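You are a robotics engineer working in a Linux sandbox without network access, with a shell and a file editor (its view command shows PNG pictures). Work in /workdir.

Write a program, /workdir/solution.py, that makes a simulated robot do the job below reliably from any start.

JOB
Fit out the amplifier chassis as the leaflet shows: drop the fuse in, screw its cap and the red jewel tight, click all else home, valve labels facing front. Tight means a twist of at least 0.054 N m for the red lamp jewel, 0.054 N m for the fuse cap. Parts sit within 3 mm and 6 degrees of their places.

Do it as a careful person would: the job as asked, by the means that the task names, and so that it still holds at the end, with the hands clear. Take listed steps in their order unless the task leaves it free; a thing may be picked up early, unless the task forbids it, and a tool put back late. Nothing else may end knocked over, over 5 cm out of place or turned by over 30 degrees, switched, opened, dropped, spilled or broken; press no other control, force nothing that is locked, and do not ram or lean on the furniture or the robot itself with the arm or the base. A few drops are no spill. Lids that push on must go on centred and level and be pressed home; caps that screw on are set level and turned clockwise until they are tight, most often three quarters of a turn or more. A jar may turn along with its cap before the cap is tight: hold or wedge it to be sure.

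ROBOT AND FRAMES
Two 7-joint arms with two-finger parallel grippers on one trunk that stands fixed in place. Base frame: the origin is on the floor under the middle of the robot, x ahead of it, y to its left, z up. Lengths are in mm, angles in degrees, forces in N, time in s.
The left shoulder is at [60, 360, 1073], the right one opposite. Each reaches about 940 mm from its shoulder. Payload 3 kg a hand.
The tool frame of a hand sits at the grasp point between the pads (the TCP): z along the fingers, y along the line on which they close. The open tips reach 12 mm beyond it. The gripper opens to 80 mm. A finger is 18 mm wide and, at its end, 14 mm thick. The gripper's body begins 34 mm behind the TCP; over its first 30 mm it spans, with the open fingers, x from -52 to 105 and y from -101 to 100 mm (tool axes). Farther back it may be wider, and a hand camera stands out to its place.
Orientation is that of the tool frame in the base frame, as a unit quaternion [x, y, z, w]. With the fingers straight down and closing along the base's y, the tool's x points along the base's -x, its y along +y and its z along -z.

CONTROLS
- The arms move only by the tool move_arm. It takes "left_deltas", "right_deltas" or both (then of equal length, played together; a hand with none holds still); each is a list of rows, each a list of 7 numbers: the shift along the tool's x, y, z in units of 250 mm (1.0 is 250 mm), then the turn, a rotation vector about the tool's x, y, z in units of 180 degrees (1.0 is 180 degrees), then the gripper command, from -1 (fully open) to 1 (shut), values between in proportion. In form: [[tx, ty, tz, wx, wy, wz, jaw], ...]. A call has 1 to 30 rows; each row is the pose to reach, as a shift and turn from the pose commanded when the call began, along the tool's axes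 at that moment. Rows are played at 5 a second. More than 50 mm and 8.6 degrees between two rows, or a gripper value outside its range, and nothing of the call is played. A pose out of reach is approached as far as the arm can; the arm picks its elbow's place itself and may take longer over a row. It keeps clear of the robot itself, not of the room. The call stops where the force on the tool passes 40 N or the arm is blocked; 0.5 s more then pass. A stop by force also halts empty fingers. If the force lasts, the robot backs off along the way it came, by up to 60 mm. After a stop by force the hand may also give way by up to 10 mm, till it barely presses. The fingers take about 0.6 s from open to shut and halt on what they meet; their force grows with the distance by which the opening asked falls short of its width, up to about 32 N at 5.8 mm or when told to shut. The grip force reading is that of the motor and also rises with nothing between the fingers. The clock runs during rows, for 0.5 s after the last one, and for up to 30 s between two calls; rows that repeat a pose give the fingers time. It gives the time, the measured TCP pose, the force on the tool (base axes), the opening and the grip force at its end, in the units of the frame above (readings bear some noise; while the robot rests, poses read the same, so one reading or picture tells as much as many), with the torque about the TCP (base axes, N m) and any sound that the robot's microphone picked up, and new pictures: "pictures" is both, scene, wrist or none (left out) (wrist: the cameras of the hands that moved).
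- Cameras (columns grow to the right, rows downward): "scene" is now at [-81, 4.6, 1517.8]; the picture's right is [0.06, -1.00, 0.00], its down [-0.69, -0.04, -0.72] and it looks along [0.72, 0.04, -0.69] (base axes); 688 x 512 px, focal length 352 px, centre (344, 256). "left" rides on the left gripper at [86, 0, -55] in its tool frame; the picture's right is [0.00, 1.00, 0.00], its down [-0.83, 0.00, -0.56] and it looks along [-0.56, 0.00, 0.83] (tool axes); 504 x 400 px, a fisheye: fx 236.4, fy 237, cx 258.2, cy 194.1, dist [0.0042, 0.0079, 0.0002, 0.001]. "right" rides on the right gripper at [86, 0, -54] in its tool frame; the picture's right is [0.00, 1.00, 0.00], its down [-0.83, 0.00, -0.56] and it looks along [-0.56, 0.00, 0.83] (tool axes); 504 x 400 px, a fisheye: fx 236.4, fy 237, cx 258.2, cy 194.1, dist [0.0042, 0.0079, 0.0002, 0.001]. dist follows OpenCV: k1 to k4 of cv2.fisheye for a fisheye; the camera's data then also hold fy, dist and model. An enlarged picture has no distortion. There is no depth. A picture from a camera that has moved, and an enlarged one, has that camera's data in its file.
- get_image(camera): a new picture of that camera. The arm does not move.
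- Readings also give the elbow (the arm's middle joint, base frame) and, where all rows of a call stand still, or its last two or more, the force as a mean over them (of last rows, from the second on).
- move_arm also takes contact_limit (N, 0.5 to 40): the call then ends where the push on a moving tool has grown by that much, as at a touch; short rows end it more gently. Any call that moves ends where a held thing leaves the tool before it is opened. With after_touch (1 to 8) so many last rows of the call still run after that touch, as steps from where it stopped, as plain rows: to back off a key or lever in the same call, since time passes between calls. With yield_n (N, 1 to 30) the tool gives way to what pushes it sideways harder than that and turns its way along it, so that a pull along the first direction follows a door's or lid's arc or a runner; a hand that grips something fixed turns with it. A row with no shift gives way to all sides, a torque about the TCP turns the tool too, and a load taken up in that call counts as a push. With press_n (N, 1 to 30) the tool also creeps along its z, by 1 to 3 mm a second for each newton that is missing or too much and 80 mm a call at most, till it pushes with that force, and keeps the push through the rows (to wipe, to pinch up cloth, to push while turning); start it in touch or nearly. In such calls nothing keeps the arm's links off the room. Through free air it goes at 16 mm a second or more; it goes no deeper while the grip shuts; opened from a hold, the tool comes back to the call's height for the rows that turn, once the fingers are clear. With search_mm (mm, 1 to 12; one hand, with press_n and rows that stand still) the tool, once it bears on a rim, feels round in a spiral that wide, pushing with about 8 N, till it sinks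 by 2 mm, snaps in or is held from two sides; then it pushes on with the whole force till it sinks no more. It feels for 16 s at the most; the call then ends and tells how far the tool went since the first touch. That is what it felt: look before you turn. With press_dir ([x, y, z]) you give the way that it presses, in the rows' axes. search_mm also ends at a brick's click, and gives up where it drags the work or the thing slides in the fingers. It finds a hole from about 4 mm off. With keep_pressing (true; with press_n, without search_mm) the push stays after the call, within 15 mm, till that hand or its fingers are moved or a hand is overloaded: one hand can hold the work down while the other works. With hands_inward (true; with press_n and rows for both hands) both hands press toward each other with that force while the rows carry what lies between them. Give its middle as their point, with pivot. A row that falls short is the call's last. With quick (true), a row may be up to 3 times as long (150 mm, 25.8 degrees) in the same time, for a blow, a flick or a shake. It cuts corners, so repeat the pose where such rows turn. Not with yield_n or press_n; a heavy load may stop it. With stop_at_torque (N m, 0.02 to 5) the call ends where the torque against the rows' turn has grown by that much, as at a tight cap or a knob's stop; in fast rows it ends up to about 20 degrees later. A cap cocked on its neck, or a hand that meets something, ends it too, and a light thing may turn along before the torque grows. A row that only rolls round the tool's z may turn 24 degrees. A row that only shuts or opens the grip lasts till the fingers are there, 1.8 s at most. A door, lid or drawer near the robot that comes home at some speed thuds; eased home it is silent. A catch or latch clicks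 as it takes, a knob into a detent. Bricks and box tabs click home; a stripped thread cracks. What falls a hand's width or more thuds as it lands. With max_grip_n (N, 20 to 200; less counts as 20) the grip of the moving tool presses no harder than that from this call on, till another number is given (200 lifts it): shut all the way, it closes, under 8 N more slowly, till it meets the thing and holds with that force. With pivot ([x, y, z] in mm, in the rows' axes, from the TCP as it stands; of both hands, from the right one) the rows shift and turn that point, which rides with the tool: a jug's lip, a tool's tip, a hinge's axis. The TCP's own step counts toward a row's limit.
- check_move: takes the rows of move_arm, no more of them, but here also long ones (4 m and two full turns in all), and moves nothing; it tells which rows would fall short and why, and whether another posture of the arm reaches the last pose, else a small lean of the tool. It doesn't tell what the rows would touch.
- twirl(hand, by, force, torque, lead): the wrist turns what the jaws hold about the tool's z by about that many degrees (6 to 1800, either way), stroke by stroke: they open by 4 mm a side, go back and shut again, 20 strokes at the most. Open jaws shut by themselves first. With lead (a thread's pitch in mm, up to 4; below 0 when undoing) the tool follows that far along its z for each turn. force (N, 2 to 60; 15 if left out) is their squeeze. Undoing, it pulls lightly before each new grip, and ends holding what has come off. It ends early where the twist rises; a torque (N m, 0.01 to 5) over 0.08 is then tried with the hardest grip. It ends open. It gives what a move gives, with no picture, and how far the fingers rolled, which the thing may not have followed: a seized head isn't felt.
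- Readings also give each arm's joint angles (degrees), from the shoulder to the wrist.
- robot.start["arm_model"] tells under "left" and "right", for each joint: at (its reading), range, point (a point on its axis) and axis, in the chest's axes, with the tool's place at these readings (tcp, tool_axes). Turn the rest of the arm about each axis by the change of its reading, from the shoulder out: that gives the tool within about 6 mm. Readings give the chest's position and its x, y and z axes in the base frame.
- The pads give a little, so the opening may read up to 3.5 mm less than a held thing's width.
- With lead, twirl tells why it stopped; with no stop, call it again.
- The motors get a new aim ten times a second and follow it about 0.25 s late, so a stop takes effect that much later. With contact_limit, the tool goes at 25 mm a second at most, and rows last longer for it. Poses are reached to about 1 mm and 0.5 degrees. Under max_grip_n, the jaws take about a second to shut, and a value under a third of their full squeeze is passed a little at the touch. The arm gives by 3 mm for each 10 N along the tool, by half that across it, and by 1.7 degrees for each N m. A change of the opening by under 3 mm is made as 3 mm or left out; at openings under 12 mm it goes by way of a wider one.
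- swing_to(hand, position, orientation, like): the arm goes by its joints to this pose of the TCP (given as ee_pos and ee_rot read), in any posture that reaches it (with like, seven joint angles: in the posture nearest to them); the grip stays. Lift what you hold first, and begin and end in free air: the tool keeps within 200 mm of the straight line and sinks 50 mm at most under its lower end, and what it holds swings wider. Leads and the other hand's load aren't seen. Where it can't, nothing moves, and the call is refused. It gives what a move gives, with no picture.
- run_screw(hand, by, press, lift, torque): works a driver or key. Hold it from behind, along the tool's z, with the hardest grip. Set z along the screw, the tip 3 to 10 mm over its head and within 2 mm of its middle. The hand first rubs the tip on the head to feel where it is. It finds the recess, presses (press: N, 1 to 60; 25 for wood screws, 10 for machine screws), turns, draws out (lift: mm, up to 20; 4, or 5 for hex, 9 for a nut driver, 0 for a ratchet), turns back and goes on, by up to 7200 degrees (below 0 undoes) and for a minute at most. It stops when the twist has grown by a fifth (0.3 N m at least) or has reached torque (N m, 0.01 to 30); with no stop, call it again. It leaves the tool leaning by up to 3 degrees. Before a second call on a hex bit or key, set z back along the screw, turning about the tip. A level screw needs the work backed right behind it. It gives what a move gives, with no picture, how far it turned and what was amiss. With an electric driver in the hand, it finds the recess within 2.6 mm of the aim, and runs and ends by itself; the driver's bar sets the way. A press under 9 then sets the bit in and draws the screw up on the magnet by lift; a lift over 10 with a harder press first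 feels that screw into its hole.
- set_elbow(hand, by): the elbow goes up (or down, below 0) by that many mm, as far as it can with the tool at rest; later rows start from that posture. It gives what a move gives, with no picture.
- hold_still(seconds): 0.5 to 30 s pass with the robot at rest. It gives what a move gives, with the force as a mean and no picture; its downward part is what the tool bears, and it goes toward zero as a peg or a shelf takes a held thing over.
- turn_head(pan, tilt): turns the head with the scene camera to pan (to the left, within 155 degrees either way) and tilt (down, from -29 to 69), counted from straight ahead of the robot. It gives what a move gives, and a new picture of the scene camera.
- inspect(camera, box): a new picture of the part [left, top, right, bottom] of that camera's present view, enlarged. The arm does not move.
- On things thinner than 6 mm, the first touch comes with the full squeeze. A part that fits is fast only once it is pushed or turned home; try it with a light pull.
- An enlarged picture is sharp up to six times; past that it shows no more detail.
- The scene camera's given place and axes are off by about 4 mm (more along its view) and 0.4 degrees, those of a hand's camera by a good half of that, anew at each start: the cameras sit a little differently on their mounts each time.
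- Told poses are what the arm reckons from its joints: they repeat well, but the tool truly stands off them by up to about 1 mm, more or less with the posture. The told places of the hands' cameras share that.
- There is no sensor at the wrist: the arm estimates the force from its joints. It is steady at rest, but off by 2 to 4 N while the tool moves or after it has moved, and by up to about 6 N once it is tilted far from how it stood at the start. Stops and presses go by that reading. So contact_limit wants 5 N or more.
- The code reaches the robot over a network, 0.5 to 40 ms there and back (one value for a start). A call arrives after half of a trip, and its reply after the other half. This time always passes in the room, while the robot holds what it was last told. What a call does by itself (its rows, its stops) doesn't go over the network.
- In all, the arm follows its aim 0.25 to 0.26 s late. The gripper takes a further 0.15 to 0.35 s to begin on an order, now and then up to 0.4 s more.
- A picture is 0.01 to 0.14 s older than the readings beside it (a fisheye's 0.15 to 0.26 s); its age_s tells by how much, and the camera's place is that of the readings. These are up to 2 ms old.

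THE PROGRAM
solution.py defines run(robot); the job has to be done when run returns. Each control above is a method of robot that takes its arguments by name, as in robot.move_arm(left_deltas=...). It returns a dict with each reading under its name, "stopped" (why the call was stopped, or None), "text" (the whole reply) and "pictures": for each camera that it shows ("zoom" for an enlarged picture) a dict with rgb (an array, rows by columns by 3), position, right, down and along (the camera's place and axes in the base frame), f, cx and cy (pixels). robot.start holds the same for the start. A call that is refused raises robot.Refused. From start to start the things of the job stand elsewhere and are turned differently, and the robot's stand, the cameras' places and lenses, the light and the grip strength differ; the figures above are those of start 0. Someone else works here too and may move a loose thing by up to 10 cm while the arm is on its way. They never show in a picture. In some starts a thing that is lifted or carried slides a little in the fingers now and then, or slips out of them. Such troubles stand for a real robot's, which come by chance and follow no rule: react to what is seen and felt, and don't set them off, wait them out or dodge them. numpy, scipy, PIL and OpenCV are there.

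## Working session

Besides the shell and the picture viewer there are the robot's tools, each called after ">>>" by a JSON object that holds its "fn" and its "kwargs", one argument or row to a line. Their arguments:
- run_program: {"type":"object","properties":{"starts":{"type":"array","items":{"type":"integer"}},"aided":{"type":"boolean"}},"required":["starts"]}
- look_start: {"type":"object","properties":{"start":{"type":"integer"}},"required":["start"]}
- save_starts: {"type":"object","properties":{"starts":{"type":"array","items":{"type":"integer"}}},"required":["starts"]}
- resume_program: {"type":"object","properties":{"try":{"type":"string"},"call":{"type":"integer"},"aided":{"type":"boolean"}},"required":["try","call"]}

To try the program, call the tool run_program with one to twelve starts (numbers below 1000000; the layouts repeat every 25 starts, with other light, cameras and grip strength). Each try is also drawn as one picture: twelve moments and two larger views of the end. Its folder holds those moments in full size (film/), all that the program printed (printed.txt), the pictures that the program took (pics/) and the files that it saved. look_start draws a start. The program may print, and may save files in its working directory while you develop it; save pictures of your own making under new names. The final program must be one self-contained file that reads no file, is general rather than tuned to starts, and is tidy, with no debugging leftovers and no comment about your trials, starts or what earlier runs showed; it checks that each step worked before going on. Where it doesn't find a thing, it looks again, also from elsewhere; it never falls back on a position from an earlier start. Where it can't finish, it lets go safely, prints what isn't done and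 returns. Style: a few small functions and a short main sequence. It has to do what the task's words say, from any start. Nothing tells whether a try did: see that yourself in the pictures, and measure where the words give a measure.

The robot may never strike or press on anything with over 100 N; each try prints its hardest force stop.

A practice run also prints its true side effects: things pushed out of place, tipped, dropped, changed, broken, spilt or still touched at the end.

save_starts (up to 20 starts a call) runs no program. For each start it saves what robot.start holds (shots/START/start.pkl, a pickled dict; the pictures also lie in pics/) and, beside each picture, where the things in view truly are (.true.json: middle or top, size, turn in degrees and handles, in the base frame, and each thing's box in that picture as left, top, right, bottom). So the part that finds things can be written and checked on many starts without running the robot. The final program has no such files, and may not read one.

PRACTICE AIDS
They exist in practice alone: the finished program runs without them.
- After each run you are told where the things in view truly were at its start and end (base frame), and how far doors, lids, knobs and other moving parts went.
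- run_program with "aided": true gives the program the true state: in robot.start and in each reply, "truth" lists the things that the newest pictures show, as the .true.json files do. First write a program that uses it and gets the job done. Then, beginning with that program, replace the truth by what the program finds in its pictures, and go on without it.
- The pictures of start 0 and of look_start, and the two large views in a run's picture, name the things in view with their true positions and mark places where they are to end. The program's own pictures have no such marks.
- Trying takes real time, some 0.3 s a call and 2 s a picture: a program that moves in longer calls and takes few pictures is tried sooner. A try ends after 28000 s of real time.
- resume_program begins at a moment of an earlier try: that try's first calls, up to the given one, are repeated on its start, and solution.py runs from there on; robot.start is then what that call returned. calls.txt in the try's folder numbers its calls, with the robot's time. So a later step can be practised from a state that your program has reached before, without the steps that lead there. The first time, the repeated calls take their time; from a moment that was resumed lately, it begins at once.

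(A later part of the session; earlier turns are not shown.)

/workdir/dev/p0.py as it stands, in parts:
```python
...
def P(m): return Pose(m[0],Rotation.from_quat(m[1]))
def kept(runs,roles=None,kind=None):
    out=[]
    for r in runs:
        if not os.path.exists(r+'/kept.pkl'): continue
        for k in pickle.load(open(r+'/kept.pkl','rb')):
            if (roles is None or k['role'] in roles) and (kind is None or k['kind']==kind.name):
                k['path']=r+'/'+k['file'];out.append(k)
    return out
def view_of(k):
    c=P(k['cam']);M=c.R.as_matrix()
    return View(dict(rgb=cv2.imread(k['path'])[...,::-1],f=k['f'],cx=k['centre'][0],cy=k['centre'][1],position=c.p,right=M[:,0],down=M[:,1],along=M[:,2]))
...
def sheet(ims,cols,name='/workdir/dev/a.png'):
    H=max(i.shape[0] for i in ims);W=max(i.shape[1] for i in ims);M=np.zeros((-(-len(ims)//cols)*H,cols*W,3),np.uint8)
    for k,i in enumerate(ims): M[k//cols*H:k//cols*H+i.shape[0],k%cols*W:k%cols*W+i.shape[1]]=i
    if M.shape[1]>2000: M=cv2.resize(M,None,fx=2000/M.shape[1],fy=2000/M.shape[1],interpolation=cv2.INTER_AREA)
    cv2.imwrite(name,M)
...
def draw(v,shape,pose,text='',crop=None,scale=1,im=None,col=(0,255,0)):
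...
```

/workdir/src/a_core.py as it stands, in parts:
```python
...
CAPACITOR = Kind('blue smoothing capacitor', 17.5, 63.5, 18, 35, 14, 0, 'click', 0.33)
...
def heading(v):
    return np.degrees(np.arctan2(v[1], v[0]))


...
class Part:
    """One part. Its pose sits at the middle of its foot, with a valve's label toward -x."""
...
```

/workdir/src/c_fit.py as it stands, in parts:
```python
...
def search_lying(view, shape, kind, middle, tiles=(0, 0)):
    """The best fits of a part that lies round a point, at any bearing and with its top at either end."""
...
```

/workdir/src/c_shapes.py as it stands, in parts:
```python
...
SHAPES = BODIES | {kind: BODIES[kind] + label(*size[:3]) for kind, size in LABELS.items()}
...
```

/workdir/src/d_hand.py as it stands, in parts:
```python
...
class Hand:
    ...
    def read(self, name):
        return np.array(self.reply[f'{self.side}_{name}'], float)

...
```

```bash
cd /workdir && cat src/f_job.py
```

```text
# ---------------------------------------------------------------- moving the chassis

def pull(bench, place, stroke):
    """Takes a post on the chassis between the fingers and draws it toward the robot."""
    hand, post = bench.left, bench.chassis.at(*place, 16)
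    grasp = hand.reaching(post, -90)
    if place == TONE and grasp.axis[2] < -0.95:
        grasp += 30 * np.hypot(*grasp.axis[:2]) * UP
    else:
        grasp = hand.reaching(post, hand.bearing(post))
    hand.opening = 40
    bench.go(hand, grasp + 35 * UP)
    with suppress(Trouble):
        hand.lower(grasp)
        hand.grip(0)
        hand.move(hand.pose + [-stroke - 3, np.clip(bench.home.p[1] - bench.chassis.p[1], -6, 6), 0], 2.5, rest=2)
        note('pulled', place, stroke, hand.read('wrist_force'))
        hand.move(hand.pose + hand.read('wrist_force') * 0.2)
    hand.grip(40)
    hand.move(hand.pose + 40 * UP)


def draw_closer(bench):
    """Walks the chassis within reach, pulling at the tone shaft and the fuse holder by turns."""
    goal = max(735, bench.home.p[0] - 190)
    for _ in range(20):
        way, yaw = bench.chassis.p[0] - goal, bench.chassis.yaw
        note('chassis', bench.chassis.p, yaw)
        if way < 8 and abs(yaw) < 3.5:
            return
        if yaw > 2:
            pull(bench, HOLDER, min((yaw + np.clip(way / 25, -1, 1.5)) * 9, 45))
        else:
            pull(bench, TONE, np.clip(way, 12, min((4.5 - yaw) * 9, 45)))
        sight_chassis(bench)


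def push(bench, end, stroke):
    """Pushes one end of the chassis' front with the pad of a half open finger, whose spring takes up the jerks."""
    hand, way = bench.left, np.array([stroke + 10, 0, stroke / 4 + 3])
    for lean in range(26, 42, 2):
        touch = bench.chassis * Pose([-105, end, -19], attitude(-90, lean, 0)) * Pose([0, 31, -12])
        if hand.reaches(touch + way):
            break
    hand.opening = 62
    bench.go(hand, touch + [-10, 0, 0])
    hand.move(touch + [-1, 0, 0], 3, contact_limit=10)
    hand.move(touch + way, 1.5, rest=2, contact_limit=38)
    note('pushed', end, stroke, lean, hand.read('wrist_force'), hand.pose.p - touch.p)
    hand.move(hand.pose + [-18, 0, -3], 1.5, contact_limit=38)
    hand.move(hand.pose + [-10, 0, 50], 15)


def push_back(bench):
    """Walks the chassis back to where it stood, pushing at the two ends of its front by turns."""
    for _ in range(40):
        sight_chassis(bench)
        note('back', bench.chassis.p - bench.home.p, bench.chassis.yaw)
        lag, end = max(((bench.home.at(0, y, 0) - bench.chassis.at(0, y, 0))[0], y) for y in (197, -197))
        if lag < 12:
            return
        push(bench, end, min(lag, 26))
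    raise Trouble('the chassis does not slide back')


def calibrate(bench, hand):
    """Finds how the camera sits on the hand from the marks, seen at three turns of the wrist."""
    above = bench.chassis.at(-40, 70, 170)
    while not hand.reaches(Pose(above + [15, 0, 0], attitude(0))):
        above += spin(hand.bearing(above)).apply([-10, 0, 0])
    sights = []
    for twist in (-70, 0, 70):
        bench.go(hand, Pose(above, attitude(hand.bearing(above) + twist)))
        view = hand.look(bench.chassis.at(-25, 60, 0), 250)
        found = find_marks(view, bench.chassis)
        if found and np.linalg.norm(found[0].p - bench.chassis.p) < 25:
            sights.append((view, *found[1:]))
    if not sights:
        raise Trouble(f'the {hand.side} hand does not see the marks on the chassis')

    def placed(x):
        return bench.chassis * Pose([x[6], x[7], 0], spin(x[8]))

    def misfit(x):
        errors = [(view.pixels(placed(x).at(marks), view.told * nudge(x)) - pixels).ravel() / view.f * 1500
                  for view, marks, pixels in sights]
        return np.concatenate(errors + [x[:3] / 2, x[3:6] / 0.25])

    best = least_squares(misfit, np.zeros(9), loss='soft_l1').x
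    hand.fix, bench.chassis = nudge(best), placed(best)
    note('calibrated', hand.side, len(sights), best, bench.chassis.p, bench.chassis.yaw)


# ---------------------------------------------------------------- choosing a grasp

LEANS = (0, 8, 16, 24, 32, 40)
TWISTS = range(-80, 81, 16)


def grasp_pose(kind, pose, lean, twist):
    """The tool's pose on an upright part."""
    rise = kind.height - kind.depth + (lean / 12 if kind.height < 30 else 0)
    return pose * Pose(rise * UP, attitude(twist, lean))


def grasp_costs(hand, kind, pose, solids):
    """How awkward each lean and twist is for a part in this pose."""
    points = gripper_points(kind.width + 14)
    solids = solids[(np.hypot(*(solids[:, :2] - pose.p[:2]).T) > 5) | (solids[:, 2] > 50)]
    costs = np.full((len(LEANS), len(TWISTS)), np.inf)
    for i, j in np.ndindex(costs.shape):
        tool = grasp_pose(kind, pose, LEANS[i], TWISTS[j])
        turn = abs(TWISTS[j] + pose.yaw - hand.bearing(tool.p))
        if turn < 105 and hand.reaches(tool) and hand.reaches(tool + 70 * UP):
            gap = clearance(tool.at(points), solids)
            if gap > 1:
                costs[i, j] = LEANS[i] + abs(TWISTS[j]) / 10 + 2 * max(7 - gap, 0)
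    return costs


def plan(bench, part, start, goal):
    """The easiest way to carry a part to a pose with one hand: (cost, hand, lean, first twist, last twist)."""
    plans = []
    for hand in bench.hands:
        first, last = (grasp_costs(hand, part.kind, pose, bench.solids(part)) for pose in (start, goal))
        costs = first[:, :, None] + last[:, None, :]
        if part.kind.valve:
            costs += np.where(np.eye(len(TWISTS)), 20 * (np.array(TWISTS) > 16), np.inf)
        i, j, k = np.unravel_index(costs.argmin(), costs.shape)
        plans.append((costs[i, j, k], hand, LEANS[i], TWISTS[j], TWISTS[k]))
    return min(plans, key=score_of)


def span(kind, hold):
    """The width of a part between the pads, for a pose of the tool in the part's frame."""
    return kind.height if abs(hold.R.apply([0, 1, 0])[2]) > 0.7 else kind.width


def room(bench, part, pose, hold):
    """The gap, up to 15 mm, round the right hand with a part in this pose. It is negative where the hand can't get."""
    hand, tool, solids = bench.right, pose * hold, bench.solids(part)
    points, floor = tool.at(gripper_points(span(part.kind, hold) + 14)), bench.floor(part.kind, pose.p) + 1
    if not hand.reaches(tool) or abs(hand.roll(tool)) > 150 or points[:, 2].min() < floor:
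        return -1
    if pose is not part.pose:
        points = np.r_[points, pose.at(hull(part.kind))]
    return min(clearance(points, solids[solids[:, 5] > floor]), 15)


def plan_raising(bench, part):
    """A hold on a lying part and a pose on the tray to bring it to: upright, or else lying handier for that."""
    kind, gap = part.kind, partial(room, bench, part)
    if not bench.tray:
        raise Trouble(f'there is no tray to stand the {kind.name} on')
    spots = bench.tray.at(grid((-70, 50, 7), (-60, 60, 7), (FELT - TRAY_RIM, 0, 1)))
    hold = raising = Pose([-3, 0, kind.height - 14], LYING.inv() * attitude(180, 22))
    if gap(part.pose, raising) > 2:
        goals = [(15, Pose(spot, spin(turn))) for spot in spots for turn in (90, 105)]
    else:
        holds = [Pose(kind.height / 2 * UP, LYING.inv() * attitude(turn, lean)) * Pose(-back * UP)
                 for lean in sorted(range(-48, 49, 3), key=abs) for turn, back in ((0, 4), (180, 4), (90, 9), (270, 9))]
        hold = max(holds, key=lambda hold: min(gap(part.pose, hold), 4))
        poses = [laid(kind, spot + kind.radius * UP, turn) for spot in spots for turn in range(-30, -181, -30)]
        goals = [(gap(pose, raising), pose * Pose(R=spin(-heading(hold.axis)))) for pose in poses]
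    best, goal = max(((min(later, gap(pose, hold)), pose) for later, pose in goals), key=score_of)
    note('raising', best, gap(part.pose, hold), part.pose * hold, goal * hold)
    if min(best, gap(part.pose, hold)) < 2:
        raise Trouble(f'there is no room to stand the {kind.name} up')
    return hold, goal


# ---------------------------------------------------------------- handling the parts

def take(bench, hand, part, hold):
    """Comes down on a part, grips it and lifts it off."""
    kind, grasp = part.kind, part.pose * hold
    hand.move(grasp + (kind.depth + 22) * UP, rest=1)
    hand.lower(grasp)
    width = hand.grip(0)
    note('grip', kind.name, hand.side, width, hand.read('wrist_force'))
    if abs(width - span(kind, hold)) > 3:
        hand.grip(span(kind, hold) + 14)
        raise Trouble(f'the fingers missed the {kind.name}')
    hand.load, hand.origin = Part(kind, hand.pose.inv() * part.pose), part.pose
    bench.loose.remove(part)
    hand.move(hand.pose + 25 * UP, 8)


def pick(bench, part, hand, lean, twist):
    hold = grasp_pose(part.kind, Pose(), lean, twist)
    hand.opening = part.kind.width + 14
    bench.go(hand, part.pose * hold + (part.kind.depth + 50) * UP)
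    locate(bench, hand, part)
    take(bench, hand, part, hold)


def let_go(hand):
    kind, width, hand.load = hand.load.kind, span(hand.load.kind, hand.load.pose.inv()), None
    hand.grip(width + 14)
    hand.move(hand.pose + (kind.depth + 45) * UP, 20, rest=2)


def set_down(bench, hand, goal):
    part = Part(hand.load.kind, goal)
    bench.go(hand, goal * hand.load.pose.inv() + 35 * UP)
    if not part.lying:
        inspect_load(hand)
    tool = goal * hand.load.pose.inv()
    hand.settle(tool + 25 * UP)
    hand.move(tool + -3 * UP, 3, contact_limit=6)
    bench.loose.append(part)
    let_go(hand)
    return part


def stand_up(bench, part):
    """Sets a lying part upright on the tray, if need be by way of a handier place."""
    hand = bench.right
    for _ in range(3):
        bearing = hand.bearing(part.middle)
        twist = (heading(part.pose.axis) - bearing + 90) % 180 - 90 + bearing
        hand.opening = 80
        bench.go(hand, hand.reaching(part.middle + spin(twist).apply([-35, 0, 130]), twist))
        locate(bench, hand, part)
        hold, goal = plan_raising(bench, part)
        hand.opening = span(part.kind, hold) + 14
        bench.go(hand, part.pose * hold + 60 * UP)
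        take(bench, hand, part, hold)
        part = set_down(bench, hand, goal)
        if not part.lying:
            return part
    raise Trouble(f'the {part.kind.name} does not come upright')


def fetch(bench, kind, seat):
    """Picks up a part for a seat, changing hands on the plate if need be. Gives the hand and the part's turn."""
    parts = [part for part in bench.loose if part.kind is kind]
    if not parts:
        raise Trouble(f'no {kind.name} is to be seen')
    part = min(parts, key=lambda part: (part.lying, np.linalg.norm(part.top - seat.p)))
    if part.lying:
        part = stand_up(bench, part)
    stage = bench.seat(kind, STAGE, 0)
    direct, onto, onward = (plan(bench, part, *way) for way in ((part.pose, seat), (part.pose, stage), (stage, seat)))
    if onto[0] + onward[0] + 55 < direct[0] and not kind.valve and kind is not FUSE:
        cost, hand, lean, first, last = onto
        note('plan stage', kind.name, cost, hand.side, lean, first, last)
        pick(bench, part, hand, lean, first)
        part = set_down(bench, hand, stage * Pose(R=spin(last - first)))
        part.pose, direct = stage, onward
    cost, hand, lean, first, last = direct
    note('plan', kind.name, cost, hand.side, lean, first, last)
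    if cost == np.inf:
        raise Trouble(f'the {kind.name} is out of reach')
    pick(bench, part, hand, lean, first)
    return hand, last - first


def insert(bench, hand, place, turn):
    """Brings the held part into its seat, and gives the pose that it is to have there."""
    kind, turned = hand.load.kind, Pose(R=spin(turn))
    rim = kind.entry - kind.home
    stop, inside = {'drop': (8, 14), 'screw': (2, 5), 'click': (0, min(rim, 14) - 3)}[kind.fit]
    for slack in (2.5, 2.5, inside) if kind.fit == 'click' else (inside,) * 3:
        bench.go(hand, bench.seat(kind, place) * turned * hand.load.pose.inv() + (rim + 35) * UP)
        inspect_load(hand)
        seat = locate_seat(bench, hand, kind, place)
        tool = seat * turned * hand.load.pose.inv()
        hand.lower(tool + (rim + 6) * UP)
        hand.snapped = False
        hand.move(tool + stop * UP, 3, contact_limit=6)
        note('touch', kind.name, hand.pose.p - tool.p, hand.read('wrist_force'))
        if hand.pose.p[2] - tool.p[2] > inside:
            hand.press(28 if kind.fit == 'click' else 5, search_mm=4)
        if kind.fit == 'click' and not hand.snapped and hand.pose.p[2] - tool.p[2] < inside:
            hand.press(30)
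        note('in', kind.name, hand.snapped, hand.pose.p - tool.p, hand.read('wrist_force'), hand.read('opening'))
        if hand.snapped or hand.pose.p[2] - tool.p[2] < slack:
            return seat
    raise Trouble(f'the {kind.name} does not find its seat')


def face_front(hand, seat):
    """Turns a held valve in its socket till its label faces front."""
    valve = Part(hand.load.kind, seat)
    for _ in range(3):
        view = look_at(hand, valve)
        keep(view, 'front', hand, valve)
        off = read_label(view, valve.kind, seat).yaw - seat.yaw
        note('front', off, error(Part(valve.kind, seat * Pose(R=spin(off)))))
        if abs(off) < 2.5:
            return
        hand.move(seat * Pose(R=spin(-off)) * seat.inv() * hand.pose, rest=2)


def thumb(bench, hand, kind, seat):
    """Presses on the top of a part with shut fingers."""
    tip = hand.reaching(Part(kind, seat).top + 12 * UP, 0)
    hand.opening = 0
    bench.go(hand, tip + 30 * UP)
    hand.move(tip + -4 * UP, 2, contact_limit=34)
    note('THUMB', kind.name, hand.snapped, hand.pose.p - tip.p, hand.read('wrist_force'))
    hand.opening = kind.width + 14
    hand.move(tip + 45 * UP, 20, rest=2)


def screw(bench, hand, kind, seat):
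    """Turns a part down its thread in short strokes, and tells whether it got tight."""
    grasp = grasp_pose(kind, seat + 3 * UP, 0, 50)
    if not hand.reaches(grasp + 30 * UP):
        hand = bench.left
    hand.opening = kind.width + 14
    bench.go(hand, grasp + 30 * UP)
    hand.lower(grasp)
    for stroke in range(16):
        hand.settle(grasp + -min(stroke * 100 / 360, 3) * UP, 8)
        hand.reply = bench.robot.twirl(hand=hand.side, by=100, force=15, torque=0.1, lead=1)
        if tight := 'torque asked for' in hand.reply['text']:
            break
    note('twirl', stroke, hand.pose.p - grasp.p, hand.pose.yaw)
    hand.move(hand.pose + 45 * UP, 20, rest=2)
    return tight


def secure(bench, hand, kind, seat):
    """Screws or presses a part that sits in its seat till it is fast, and tells whether it is."""
    fast = hand.snapped or kind.fit == 'drop'
    for tries in range(4):
        proud = standing_proud(hand, kind, seat)
        if proud == np.inf and not fast:
            bench.fitted.pop()
            raise Trouble(f'the {kind.name} has left its seat')
        if fast and (hand.snapped or proud < 2.5) or tries == 3:
            return fast
        if kind.fit == 'screw':
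            fast = screw(bench, hand, kind, seat)
        else:
            thumb(bench, hand, kind, seat)
            fast = hand.snapped or kind.fit == 'drop'


def fit(bench, kind, place):
    if not bench.surveyed:
        survey(bench)
    hand, turn = fetch(bench, kind, bench.seat(kind, place))
    seat = insert(bench, hand, place, turn)
    if kind.valve and hand.snapped:
        face_front(hand, seat)
    bench.fitted.append((kind, place))
    let_go(hand)
    if secure(bench, hand, kind, seat):
        bench.done.append((kind, place))


def free_hands(bench):
    """Puts back what a hand still holds, and lifts the hands away from the work."""
    for hand in bench.hands:
        hand.reply = bench.robot.hold_still(seconds=1)
        if hand.load and hand.read('opening') > hand.load.kind.width - 4:
            with suppress(Trouble):
                set_down(bench, hand, hand.origin)
        hand.load = None
        if hand.pose.p[2] < PLATE + 200:
            with suppress(Trouble):
                hand.grip(max(hand.read('opening') + 10, hand.opening))
                hand.move(hand.pose + 60 * UP, 15)
    bench.park(*bench.hands)


# ---------------------------------------------------------------- the job

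def prepare(bench):
    locate_chassis(bench)
    bench.home = bench.home or bench.chassis
    draw_closer(bench)
    for hand in bench.hands:
        calibrate(bench, hand)


def attempt(bench, action, *arguments):
    """Does a step and tells whether it went through. After trouble, it frees the hands and tries again."""
    for _ in range(3):
        try:
            action(bench, *arguments)
            return True
        except (Trouble, bench.robot.Refused) as trouble:
            print(f'Trouble: {trouble}')
            note('TROUBLE', trouble, bench.left.pose.p, bench.right.pose.p)
            bench.surveyed = False
            with suppress(Trouble, bench.robot.Refused):
                free_hands(bench)
    return False


def assemble(bench):
    for k, step in enumerate(STEPS):
        beneath = [earlier for earlier in STEPS[:k] if earlier[1] == step[1]]
        if step not in bench.fitted and all(earlier in bench.done for earlier in beneath):
            attempt(bench, fit, *step)


def run(robot):
    bench = Bench(robot)
    if attempt(bench, prepare):
        assemble(bench)
        assemble(bench)
    if bench.home and not attempt(bench, push_back):
        print('Not done: the chassis is not back in its place')
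    attempt(bench, free_hands)
    for kind, place in STEPS:
        if (kind, place) not in bench.done:
            print(f'Not done: the {kind.name} at {place}')
```

```bash
cd /workdir && ls runs | tail -15 && cat dev/tail.py && cat dev/p0.py dev/fake.py dev/s4.py dev/m2.py dev/n2c.py
```

```text
043_start117
044_start117
045_start117
046_start103
046_start106
046_start109
046_start112
046_start114
046_start118
046_start120
046_start121
046_start123
046_start124
046_start142
046_start167


import pickle as _pk, time as _time
_LOG = []; _KEPT = []; TRUTH = [[]]
_out = open('notes.txt', 'w')
def _fmt(a):
    if isinstance(a, np.ndarray): return '[' + ' '.join(f'{v:.1f}'.rstrip('0').rstrip('.') for v in a.ravel()) + ']'
    if isinstance(a, (float, np.floating)): return f'{a:.2f}'
    if isinstance(a, Pose): return _fmt(a.p) + _fmt(a.R.as_euler('ZYZ', degrees=True))
    if isinstance(a, (tuple, list)): return '(' + ' '.join(map(_fmt, a)) + ')'
    return str(a)
_calls = [0]
def note(*a):
    _out.write(f'#{_calls[0]} ' + ' '.join(map(_fmt, a)) + '\n'); _out.flush()
def _m(p): return (p.p, p.R.as_quat())
def keep(view, role, hand=None, part=None, **more):
    name = f'k{_calls[0]:04d}_{role}.png'
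    cv2.imwrite(name, view.rgb[..., ::-1].astype(np.uint8))
    _KEPT.append(dict(file=name, n=_calls[0], role=role, f=view.f, centre=view.centre, cam=_m(view.pose), side=hand and hand.side, tool=hand and _m(hand.pose),
                      opening=hand and hand.read('opening'), kind=part and part.kind.name, guess=part and _m(part.pose), truth=TRUTH[0], **more))
    _pk.dump(_KEPT, open('kept.pkl', 'wb'))
class _Spy:
    def __init__(s, robot): s._r = robot; s.start = robot.start; s.Refused = robot.Refused
    def __getattr__(s, name):
        f = getattr(s._r, name)
        def call(**kw):
            r = f(**kw); _calls[0] += 1
            extra = [l for l in r['text'].split('\n') if not l.startswith(('left_', 'right_', 'chest', 'head', 'time_s', 'left joints', 'right joints', 'stops so far', 'taken')) and 'times; it has' not in l and 'changed by as much' not in l]
            if extra and name != 'check_move': note('   >', name, ' | '.join(extra).replace('; the commanded pose is now the measured one', '')[:300])
            if r.get('pictures'): TRUTH[0] = list(r.get('truth') or [])
            _LOG.append((_calls[0], name, {k: v for k, v in kw.items() if 'deltas' not in k}, {k: v for k, v in r.items() if k not in ('pictures', 'text', 'truth')}))
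            return r
        return call
def error(part):
    c = [t for t in TRUTH[0] if t['name'] == part.kind.name]
    if not c: return None
    t = min(c, key=lambda t: np.linalg.norm(t['centre'] - part.middle))
    d = part.middle - t['centre']
    return None if np.linalg.norm(d) > 25 else ('err', d, t['tilt'], (part.pose.yaw - t['yaw'] - 90) * part.kind.valve)
_look = Head.look
def _kept_look(self, point, *a):
    v = _look(self, point, *a); keep(v, 'cell', centre3=point, size=a); return v
Head.look = _kept_look
_run = run
def run(robot):
    import warnings; warnings.simplefilter('ignore')
    t = _time.time()
    try: (globals().get('dev_run') or _run)(_Spy(robot))
    except Exception:
        import traceback; note(traceback.format_exc()); print('CRASH', traceback.format_exc()[-200:])
    finally: note('real time', _time.time() - t, 'cpu', _time.process_time()); _pk.dump(_LOG, open('log.pkl', 'wb'))
# perception workbench
import pickle,glob,os,sys,warnings;warnings.simplefilter('ignore')
exec(open('/workdir/src/a_core.py').read());exec(open('/workdir/src/b_view.py').read())
np.set_printoptions(precision=1,suppress=True,linewidth=200)
KINDS={k.name:k for k,_ in STEPS}
def P(m): return Pose(m[0],Rotation.from_quat(m[1]))
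def kept(runs,roles=None,kind=None):
    out=[]
    for r in runs:
        if not os.path.exists(r+'/kept.pkl'): continue
        for k in pickle.load(open(r+'/kept.pkl','rb')):
            if (roles is None or k['role'] in roles) and (kind is None or k['kind']==kind.name):
                k['path']=r+'/'+k['file'];out.append(k)
    return out
def view_of(k):
    c=P(k['cam']);M=c.R.as_matrix()
    return View(dict(rgb=cv2.imread(k['path'])[...,::-1],f=k['f'],cx=k['centre'][0],cy=k['centre'][1],position=c.p,right=M[:,0],down=M[:,1],along=M[:,2]))
def true_pose(k,kind=None,near=None):
    kind=kind or KINDS[k['kind']];near=Part(kind,P(k['guess'])).middle if near is None else near
    c=[t for t in k['truth'] if t['name']==kind.name]
    if not c: return None
    t=min(c,key=lambda t:np.linalg.norm(np.array(t['centre'])-near))
    if t['tilt']>1.5 or np.linalg.norm(np.array(t['centre'])-near)>20: return None
    return Pose([*t['centre'][:2],t['foot_top_z'][0]],spin(t['yaw']+90 if kind.valve else 0))
def sheet(ims,cols,name='/workdir/dev/a.png'):
    H=max(i.shape[0] for i in ims);W=max(i.shape[1] for i in ims);M=np.zeros((-(-len(ims)//cols)*H,cols*W,3),np.uint8)
    for k,i in enumerate(ims): M[k//cols*H:k//cols*H+i.shape[0],k%cols*W:k%cols*W+i.shape[1]]=i
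    if M.shape[1]>2000: M=cv2.resize(M,None,fx=2000/M.shape[1],fy=2000/M.shape[1],interpolation=cv2.INTER_AREA)
    cv2.imwrite(name,M)
FULL=['/workdir/runs/020_start2','/workdir/runs/020_start17','/workdir/runs/021_start1']
exec(open('/workdir/src/c_shapes.py').read());exec(open('/workdir/src/c_fit.py').read())
XY=np.eye(6)[:2]
def draw(v,shape,pose,text='',crop=None,scale=1,im=None,col=(0,255,0)):
    if im is None: im=np.ascontiguousarray(cv2.resize((255*(v.rgb/255)**.75)[...,::-1].astype(np.uint8),None,fx=scale,fy=scale))
    pts,n=outline(v,shape,pose);px=(v.pixels(pts)+.5)*scale-.5
    for u in px:
        if abs(u).max()<5000: cv2.circle(im,(int(u[0]*8),int(u[1]*8)),8,col,-1,cv2.LINE_AA,3)
    if crop:
        c=(px.min(0)+px.max(0))/2;h=(px.max(0)-px.min(0)).max()*.62
        im=cv2.warpAffine(im,np.float32([[crop/2/h,0,crop/2-c[0]*crop/2/h],[0,crop/2/h,crop/2-c[1]*crop/2/h]]),(crop,crop),flags=cv2.INTER_CUBIC)
    if text: cv2.putText(im,text,(3,14),0,.45,(0,255,255),1)
    return im
exec(open('/workdir/dev/p0.py').read())
for f in ('d_hand','e_find','f_job'): exec(open(f'/workdir/src/{f}.py').read())
TRUTH=[[]];QUIET=[False]
src=open('/workdir/dev/tail.py').read()
exec(src[src.index('def _fmt'):src.index('_calls = [0]')]);exec(src[src.index('def error'):src.index('_look = Head')])
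def note(*a):
    if not QUIET[0]: print(*map(_fmt,a))
def keep(*a,**k): pass
def fake_bench():
    b=Bench.__new__(Bench);b.head=Head(None);b.hands=[]
    for side in('left','right'):
        h=Hand.__new__(Hand);h.side=side;h.load=None;b.hands.append(h)
    b.left,b.right=b.hands;b.chassis=b.home=b.tray=None;b.loose,b.fitted,b.done,b.absent=[],[],[],[]
    return b
exec(open('/workdir/dev/fake.py').read())
import re,time
def lay(kind,mid,yaw): return Pose(mid,spin(yaw)*LYING)*Pose([0,0,-kind.height/2])
def freedoms(kind,pose):
    r=60/kind.height*1.5; arm=pose.p-Part(kind,pose).middle
    return np.r_[level(),[np.r_[np.cross(np.radians(r)*UP,arm),0,0,r]]]
def setup(run):
    b=fake_bench(); txt=open(run+'/notes.txt').read()
    f=lambda s:np.array(s.split(),float)
    m=re.findall(r'calibrated \w+ \d \[.*?\] \[(.*?)\] (\S+)',txt)[-1]; b.chassis=Pose(f(m[0]),spin(float(m[1])))
    m=re.search(r'#\d+ chassis \[(.*?)\] (\S+)',txt); b.home=Pose(f(m[1]),spin(float(m[2])))
    m=re.search(r'tray \S+ \[(.*?)\] (\S+)',txt); b.tray=Pose(f(m[1]),spin(float(m[2])))
    for m in re.finditer(r'found (.*?) (\d\.\d+) \[(.*?)\]',txt):
        if float(m[2])>1.25: b.loose.append(Part(KINDS[m[1]],Pose(f(m[3]))))
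    return b
def halves(view,shape,pose):
    e=shape.edges; along=abs(e[:,5])>.7*np.linalg.norm(e[:,3:6],axis=1)
    return [agreement(view,Shape(e[m],shape.patches),pose,np.zeros((1,6)),.5)[0] for m in (along,~along)]
if __name__=='__main__':
  for run in sorted(glob.glob('/workdir/runs/038_start*')):
    b=setup(run); K=[k for k in kept([run],['cell']) if tuple(k['size'])==(125,165,110)]
    true=np.array([905,-119,755] if run[-2:] in('t6','31') else [562,-222,755]); found=[]; t=time.time()
    for k in K:
        v=view_of(k); c=k['centre3']; b.head.whole=v
        hits=sorted((h for turn in range(0,180,10) for h in search(v,BODIES[CAN],lay(CAN,c+CAN.radius*UP,turn),(2,3))),key=score_of,reverse=True)
        ok=[]
        for s,p in hits:
            part=Part(CAN,p)
            if clearance(p.at(grid((0,0,1),(0,0,1),(0,60,5))),b.solids())>0 and not hidden(b,part) and all(np.linalg.norm(q.middle-part.middle)>20 for q in ok): ok.append(part)
            if len(ok)==5: break
        for part in ok:
            s,p=refine(v,BODIES[CAN],part.pose,freedoms(CAN,part.pose)); found.append((s,*halves(v,BODIES[CAN],p),Part(CAN,p)))
    print(run,len(K),time.time()-t,b.home.p)
    for s,a,e,part in sorted(found,key=lambda f:-f[0])[:9]: print('  %.2f  %.2f %.2f'%(s,a,e),part.middle,round(heading(part.pose.axis)),'TRUE'*bool(np.linalg.norm(part.middle-true)<20))
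import sys,cv2,numpy as np,glob
run=sys.argv[1];S=int(sys.argv[2]);cols=int(sys.argv[3]);ims=[]
for n in sys.argv[4:]:
    f=glob.glob(f'{run}/pics/{int(n):03d}_*.png')[0];im=cv2.imread(f);s=S/max(im.shape[:2]);im=cv2.resize(im,None,fx=s,fy=s,interpolation=cv2.INTER_AREA)
    im=(255*(im/255.)**.8).astype(np.uint8);cv2.putText(im,n,(3,16),0,.6,(0,255,255),2);ims.append(im)
M=np.zeros((-(-len(ims)//cols)*S,cols*S,3),np.uint8)
for k,i in enumerate(ims): M[k//cols*S:k//cols*S+i.shape[0],k%cols*S:k%cols*S+i.shape[1]]=i
cv2.imwrite('/workdir/dev/a.png',M)
import sys,glob,os
run=sys.argv[1]
z=sorted(int(os.path.basename(f).split('_')[0]) for f in glob.glob(run+'/pics/*_zoom.png'))
L=[l.split() for l in open(run+'/calls.txt') if l[0].isdigit()]
c=[int(l[0]) for l in L if l[-1]=='inspect']
print(len(z),len(c),{n:c[z.index(int(n))] for n in sys.argv[2:]})
```

```bash
cd /workdir && grep -n "" runs/046_start114/notes.txt | sed -n '/#7[0-9][0-9]/,$p' | cut -c1-220 | head -120
```

```text
201:#709 scene chassis 0.65 [729.2 171 795.5] -0.20 [730.1 176.1 795.5]
202:#719 tray 0.40 [759.2 -180.9 752] 1.00
203:#727    found blue smoothing capacitor 2.03 [836 -221.8 746] 0.00 False (err [0 -0.8 0.8] 0 -0.00)
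204:#727    found rectifier valve 1.66 [795.6 457.7 748] 5.91 False (err [2.6 4.7 0.5] 0 -0.09)
205:#727    found black based valve 1.54 [784.5 582.8 748] 2.42 False (err [4.5 5.8 0.2] 0 -3.58)
206:#727    found black based valve 1.45 [790.7 520 748] 2.42 False (err [3.7 5 0.2] 0 -3.58)
207:#769 survey 4 (blue smoothing capacitor)
208:#769 plan blue smoothing capacitor 22.20 right 8 0 32
209:#774 unwound left [-32.8 -15.8 1 134.6 0.4 61.1 -31.7] [450.1 600.1 1080.1][0.2 179.9 -0.2]
210:#779 located blue smoothing capacitor 0.70 [-1.4 0.7 0] 0.00 (err [-1.4 -0.2 0.8] 0 -0.00)
211:#783 grip blue smoothing capacitor right [35] [0.8 0.8 1.2]
212:#789 held  0.68 0.68 [1.3 0.6 -0.6] (err [0.3 -0.1 -0.3] 0 -0.00)
213:#790 seat 0.34 [0.8 -1 0]
214:#794 touch blue smoothing capacitor [0.9 0.6 7.9] [1 -0.1 -0.5]
215:#795    > move_arm heard: snap
216:#795 in blue smoothing capacitor True [0.8 0.7 -1.2] [-12.3 -11 30.2] [35]
217:#798 proud blue smoothing capacitor 0.63 [-0.1 0.2 -0.8] (err [-0.5 -0.8 -0.5] 0 -0.00)
218:#798 TROUBLE no blue smoothing capacitor is to be seen [450.1 600.1 1080.1] [717.5 130.1 884.7]
219:#807 scene chassis 0.65 [729 170.8 795.5] -0.20 [729.7 176.3 795.5]
220:#815 tray 0.41 [760 -180.9 752] 1.00
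221:#823    found rectifier valve 1.64 [796.2 457.7 748] 5.91 False (err [3.2 4.7 0.5] 0 -0.09)
222:#823    found black based valve 1.52 [785.1 582.8 748] 2.42 False (err [5.1 5.8 0.2] 0 -3.58)
223:#823    found black based valve 1.47 [791.5 520 748] 2.42 False (err [4.5 5 0.2] 0 -3.58)
224:#865    found blue smoothing capacitor 1.86 [848 -133.5 763.5] -71.57 True (err [-2.9 2.2 0.5] 90 0.00)
225:#865 survey 4 ()
226:#869 unwound left [-32.6 -15.6 0.9 134.4 0.2 61.4 -31.9] [450.2 599.9 1079.9][179.9 179.9 -179.9]
227:#875 located blue smoothing capacitor 0.54 [9.4 -54 0] 161.57 (err [-2.6 11 0.5] 90 0.00)
228:#875 raising 15 9.19 [851.5 -156.2 772.3][7.2 168 -180] [750.3 -201.1 772.5][0 180 0]
229:#879 TROUBLE something is in the way of the right hand [450.2 599.9 1079.9] [853.2 -156.8 792.9]
230:#890 unwound right [-5.7 -27.8 -0.1 145.3 -0.1 62.5 -5.6] [450.5 -400 1079.8][-0.2 180 0]
231:#892 scene chassis 0.66 [729.6 171 795.5] -0.20 [730.5 176.3 795.5]
232:#901 tray 0.42 [759.8 -180.7 752] 0.90
233:#909    found rectifier valve 1.64 [796.2 457.7 748] 5.45 False (err [3.2 4.7 0.5] 0 -0.55)
234:#909    found black based valve 1.54 [784.9 582.8 748] 2.42 False (err [4.9 5.8 0.2] 0 -3.58)
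235:#909    found black based valve 1.46 [791.1 520 748] 2.42 False (err [4.1 5 0.2] 0 -3.58)
236:#950    found blue smoothing capacitor 1.90 [847.4 -133.6 763.5] -71.57 True (err [-1.5 2.1 -0.5] 90 0.00)
237:#950 survey 4 ()
238:#958 located blue smoothing capacitor 0.55 [8.4 -53.7 0] 127.87 (err [-2.1 11.2 -0.5] 90 0.00)
239:#958 raising 15 9.50 [850.5 -156 772.4][7 171 -180] [750.1 -200.8 772.5][0 180 0]
240:#961 TROUBLE something is in the way of the right hand [449.9 600 1079.9] [851.2 -155.9 792.8]
241:#974 unwound right [-6.1 -28 0.2 145.5 0.1 62.3 -5.7] [449.7 -400 1079.7][-0.1 179.8 0.1]
242:#976 scene chassis 0.65 [729.4 170.8 795.5] -0.20 [730.3 176.1 795.5]
243:#986 tray 0.43 [759.4 -180.5 752] 1.00
244:#994    found rectifier valve 1.65 [795.8 457.9 748] 5.91 False (err [2.8 4.9 0.5] 0 -0.09)
245:#994    found black based valve 1.53 [784.7 583 748] 1.82 False (err [4.7 6 0.2] 0 -4.18)
246:#994    found black based valve 1.45 [791.1 520.4 748] 2.42 False (err [4.1 5.4 0.2] 0 -3.58)
247:#1038    found blue smoothing capacitor 2.08 [848.9 -133.7 763.5] -56.31 True (err [-2.3 1.9 0.5] 90 0.00)
248:#1038 survey 4 ()
249:#1038 plan rectifier valve 1.56 left 0 0 0
250:#1042 located rectifier valve 0.40 [-2 -4.1 0] -0.75 (err [0.8 0.8 0.5] 0 -0.84)
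251:#1046 grip rectifier valve left [38.2] [0.1 -0.5 -0.9]
252:#1052 held  0.40 0.42 [-0.4 0.2 -0.8] (err [0.7 0.4 -0.4] 0 -0.25)
253:#1053 seat 0.46 [0.6 0.4 0]
254:#1056 touch rectifier valve [0.1 -0.1 7.7] [-0.5 -0.5 -3.8]
255:#1057    > move_arm heard: snap
256:#1057 in rectifier valve True [2 -0.6 -0.9] [-6.3 4.5 28.9] [38.2]
257:#1058 front 0.50 (err [-1.5 1.3 0.5] 1 0.33)
258:#1061 proud rectifier valve 0.34 [0 0 2.6] (err [-1.5 1.3 3.1] 1 -0.17)
259:#1061 plan black based valve 9.60 left 0 -48 -48
260:#1068 located black based valve 0.37 [-4.6 -4.8 0] 4.00 (err [-0.5 0.6 0.2] 0 0.42)
261:#1073 grip black based valve left [30.3] [-0.1 -0.7 -1]
262:#1081 held  0.48 0.49 [-0.5 0.3 0] (err [-0.2 0.5 -0.2] 0 -0.27)
263:#1082 seat 0.45 [0.2 0.8 0]
264:#1087 touch black based valve [0.3 -0.3 7.5] [-1 -1.3 -4.7]
265:#1088    > move_arm heard: snap
266:#1088 in black based valve True [1.8 -1.6 -1.4] [-9.7 2.1 29.7] [30.3]
267:#1089 front 0.75 (err [-1.7 1.7 0.2] 1 0.58)
268:#1092 proud black based valve 0.44 [0.7 0.7 2.8] (err [-0.9 2.4 3.1] 2 -0.17)
269:#1092 plan black based valve 0.00 left 0 0 0
270:#1099 located black based valve 0.42 [-4.6 -5.4 0] 3.25 (err [0.1 0.6 0.2] 0 -0.93)
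271:#1105 grip black based valve left [30.4] [-0.7 -0.7 -2]
272:#1113 held  0.53 0.55 [-0.2 0.2 0.2] (err [-0.4 0.1 0.1] 0 0.25)
273:#1114 seat 0.50 [0 0.4 0]
274:#1119 touch black based valve [0.2 -0 8.2] [0.4 0.2 -3.1]
275:#1120    > move_arm heard: snap
276:#1120 in black based valve True [1.4 -0.6 -0.8] [-7.7 1.5 29.5] [30.4]
277:#1121 front -0.50 (err [-0.7 1.3 0.2] 1 -0.67)
278:#1124 proud black based valve 0.52 [-0 -0.8 1.6] (err [-1.7 0.5 1.8] 1 -0.17)
279:#1131 unwound left [-32.2 -15.8 0.6 134.6 0.3 61.1 -31.9] [450.3 599.5 1080.4][0 179.8 0]
280:#1137 located blue smoothing capacitor 0.55 [8.5 -53.8 0] 112.62 (err [-2.5 11 0.5] 90 0.00)
281:#1137 raising 15 9.19 [851.6 -156.2 772.3][7 168 -180] [749.7 -200.7 772.5][0 180 0]
282:#1142 TROUBLE something is in the way of the right hand [450.3 599.5 1080.4] [852.3 -156.1 792.6]
283:#1154 unwound right [-5.9 -27.8 0.1 145.3 0 62.6 -5.9] [450.1 -400 1079.7][-134.9 179.8 -135.1]
284:#1156 scene chassis 0.60 [729.2 171 795.5] -0.20 [729.7 176.7 795.5]
285:#1166 tray 0.42 [759.6 -180.5 752] 0.90
286:#1174    found blue smoothing capacitor 1.46 [859.9 -198.7 763.5] 53.13 True (err [0.3 -0.4 0.5] 90 0.00)
287:#1174 survey 1 ()
288:#1179 located blue smoothing capacitor 0.58 [-3 10.5 0] 3.18 (err [-3 10 0.5] 90 0.00)
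289:#1179 raising 15 9.01 [849.6 -157.2 772.4][10.6 171 180] [749.9 -200.6 772.5][0 180 0]
290:#1182 TROUBLE something is in the way of the right hand [449.9 600.3 1080.5] [850.1 -157.2 792.8]
291:#1195 unwound right [-6 -28 0.1 145.4 0.1 62.4 -5.8] [450.1 -400.1 1080][-0.1 179.8 0.1]
292:#1197 scene chassis 0.60 [729.2 171 795.5] -0.20 [729.9 176.9 795.5]
293:#1205 tray 0.42 [759.6 -180.7 752] 1.00
294:#1213    found blue smoothing capacitor 1.55 [859.9 -198.8 763.5] 53.13 True (err [1.3 -0.5 -0.5] 90 0.00)
295:#1213 survey 1 ()
296:#1219 located blue smoothing capacitor 0.55 [-3.4 10.9 0] 3.18 (err [-2.4 10.3 -0.5] 90 0.00)
297:#1219 raising 15 9.01 [849.2 -156.9 772.4][10.6 171 180] [749.9 -200.9 772.5][0 180 0]
298:#1222 TROUBLE something is in the way of the right hand [450 600.1 1080] [849.9 -156.6 792.5]
299:#1235 unwound right [-5.9 -28 0.1 145.5 0 62.3 -5.8] [449.9 -399.9 1080.3][-0.1 179.8 0.1]
300:#1240 back [-139.1 0.6 0] -0.14
301:#1246    > move_arm stopped in row 19 (left hand): the force on the tool passed its limit at 40 N (the readings are from after the stop)
302:#1246 pushed 197 26 26 [-3.6 -1.6 -1.2] [13.1 1 4.1]
303:#1252 back [-132.9 1.2 0] -1.87
304:#1258 pushed -197 26 26 [-21.1 -2.3 1.1] [27.5 -4.4 9.3]
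305:#1265 back [-120.1 0.2 0] 1.78
306:#1271 pushed 197 26 26 [-22.5 0.7 1.8] [27.8 1.1 7.8]
307:#1278 back [-106.8 0.9 0] -2.05
308:#1285 pushed -197 26 26 [-21 -2.2 -0.9] [26.7 -4.8 9.4]
309:#1292 back [-94.6 -0.1 0] 1.45
310:#1297 pushed 197 26 26 [-20.1 2.7 0.7] [29 1 7.8]
311:#1304 back [-80.4 0.8 0] -2.54
312:#1311 pushed -197 26 26 [-23.3 -3.1 0.5] [26.4 -3.9 9]
313:#1318 back [-68.4 0.1 0] 0.91
314:#1324 pushed 197 26 26 [-22.5 2.2 0.2] [29 1.3 7.9]
315:#1331 back [-54.5 0.3 0] -3.02
316:#1337 pushed -197 26 26 [-21.1 -3.3 0.8] [28 -4.1 8.7]
317:#1344 back [-41.4 -0.6 0] 0.69
318:#1350 pushed 197 26 26 [-24.2 3.1 0.8] [27.7 1 7.2]
319:#1357 back [-28 -0.4 0] -3.08
320:#1364 pushed -197 26 26 [-19.2 -3 -0.1] [29 -5.3 8.8]
```

```bash
cd /workdir && export OMP_NUM_THREADS=1 && cat > dev/x1.py <<'EOF'
exec(open('/workdir/dev/fake.py').read())
ims=[]
for run in sorted(glob.glob('/workdir/runs/0[34]*')):
    for k in kept([run],['pick'],CAPACITOR):
        g=Part(CAPACITOR,P(k['guess']))
        if not g.lying: continue
        v=view_of(k)
        t=min([t for t in k['truth'] if t['name']==CAPACITOR.name],key=lambda t:np.linalg.norm(t['centre']-g.middle),default=None)
        fits=list(search_lying(v,SHAPES[CAPACITOR],CAPACITOR,g.middle))
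        s,p=max(fits,key=score_of)
        print(run[-12:],k['n'],round(s,2),Part(CAPACITOR,p).middle,round(heading(p.axis)),t and {a:b for a,b in t.items() if a in('centre','yaw','tilt','size')})
        ims.append(draw(v,SHAPES[CAPACITOR],p,f"{run[-8:]} {k['n']}",scale=.8))
sheet(ims[:20],5)
EOF
python3 dev/x1.py
```

```text
046_start114 875 0.54 [ 853.4 -156.   763.5] 97 {'centre': [856.0, -167.0, 763.0], 'size': [35.0, 35.0, 63.0], 'yaw': -173.0, 'tilt': 90}
046_start114 958 0.55 [ 851.9 -155.8  763.5] 97 {'centre': [854.0, -167.0, 764.0], 'size': [35.0, 35.0, 63.0], 'yaw': -173.0, 'tilt': 90}
046_start114 1137 0.55 [ 853.5 -156.   763.5] 97 {'centre': [856.0, -167.0, 763.0], 'size': [35.0, 35.0, 63.0], 'yaw': -173.0, 'tilt': 90}
046_start114 1179 0.58 [ 851.  -157.   763.5] 101 {'centre': [854.0, -167.0, 763.0], 'size': [35.0, 35.0, 63.0], 'yaw': -170.0, 'tilt': 90}
046_start114 1219 0.55 [ 850.6 -156.7  763.5] 101 {'centre': [853.0, -167.0, 764.0], 'size': [35.0, 35.0, 63.0], 'yaw': -170.0, 'tilt': 90}
046_start167 762 0.74 [ 875.4 -159.6  763.5] 103 {'centre': [876.0, -160.0, 764.0], 'size': [35.0, 35.0, 63.0], 'yaw': -167.0, 'tilt': 90}
046_start167 798 0.54 [ 819.  -179.3  763.5] 90 {'centre': [819.0, -191.0, 764.0], 'size': [35.0, 35.0, 63.0], 'yaw': 180.0, 'tilt': 90}
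046_start167 833 0.7 [ 826.4 -198.9  763.5] 90 {'centre': [826.0, -200.0, 764.0], 'size': [35.0, 35.0, 63.0], 'yaw': 0.0, 'tilt': 90}
046_start167 927 0.54 [ 825.3 -198.7  763.5] 90 {'centre': [825.0, -210.0, 764.0], 'size': [35.0, 35.0, 63.0], 'yaw': -180.0, 'tilt': 90}
046_start167 1103 0.54 [ 777.4 -196.9  763.5] 78 {'centre': [775.0, -208.0, 764.0], 'size': [35.0, 35.0, 63.0], 'yaw': 168.0, 'tilt': 90}
046_start167 1193 0.57 [ 724.6 -172.1  763.5] 74 {'centre': [722.0, -183.0, 763.0], 'size': [35.0, 35.0, 63.0], 'yaw': 164.0, 'tilt': 90}
046_start167 1276 0.58 [ 725.  -172.3  763.5] 74 {'centre': [722.0, -183.0, 763.0], 'size': [35.0, 35.0, 63.0], 'yaw': 164.0, 'tilt': 90}
```

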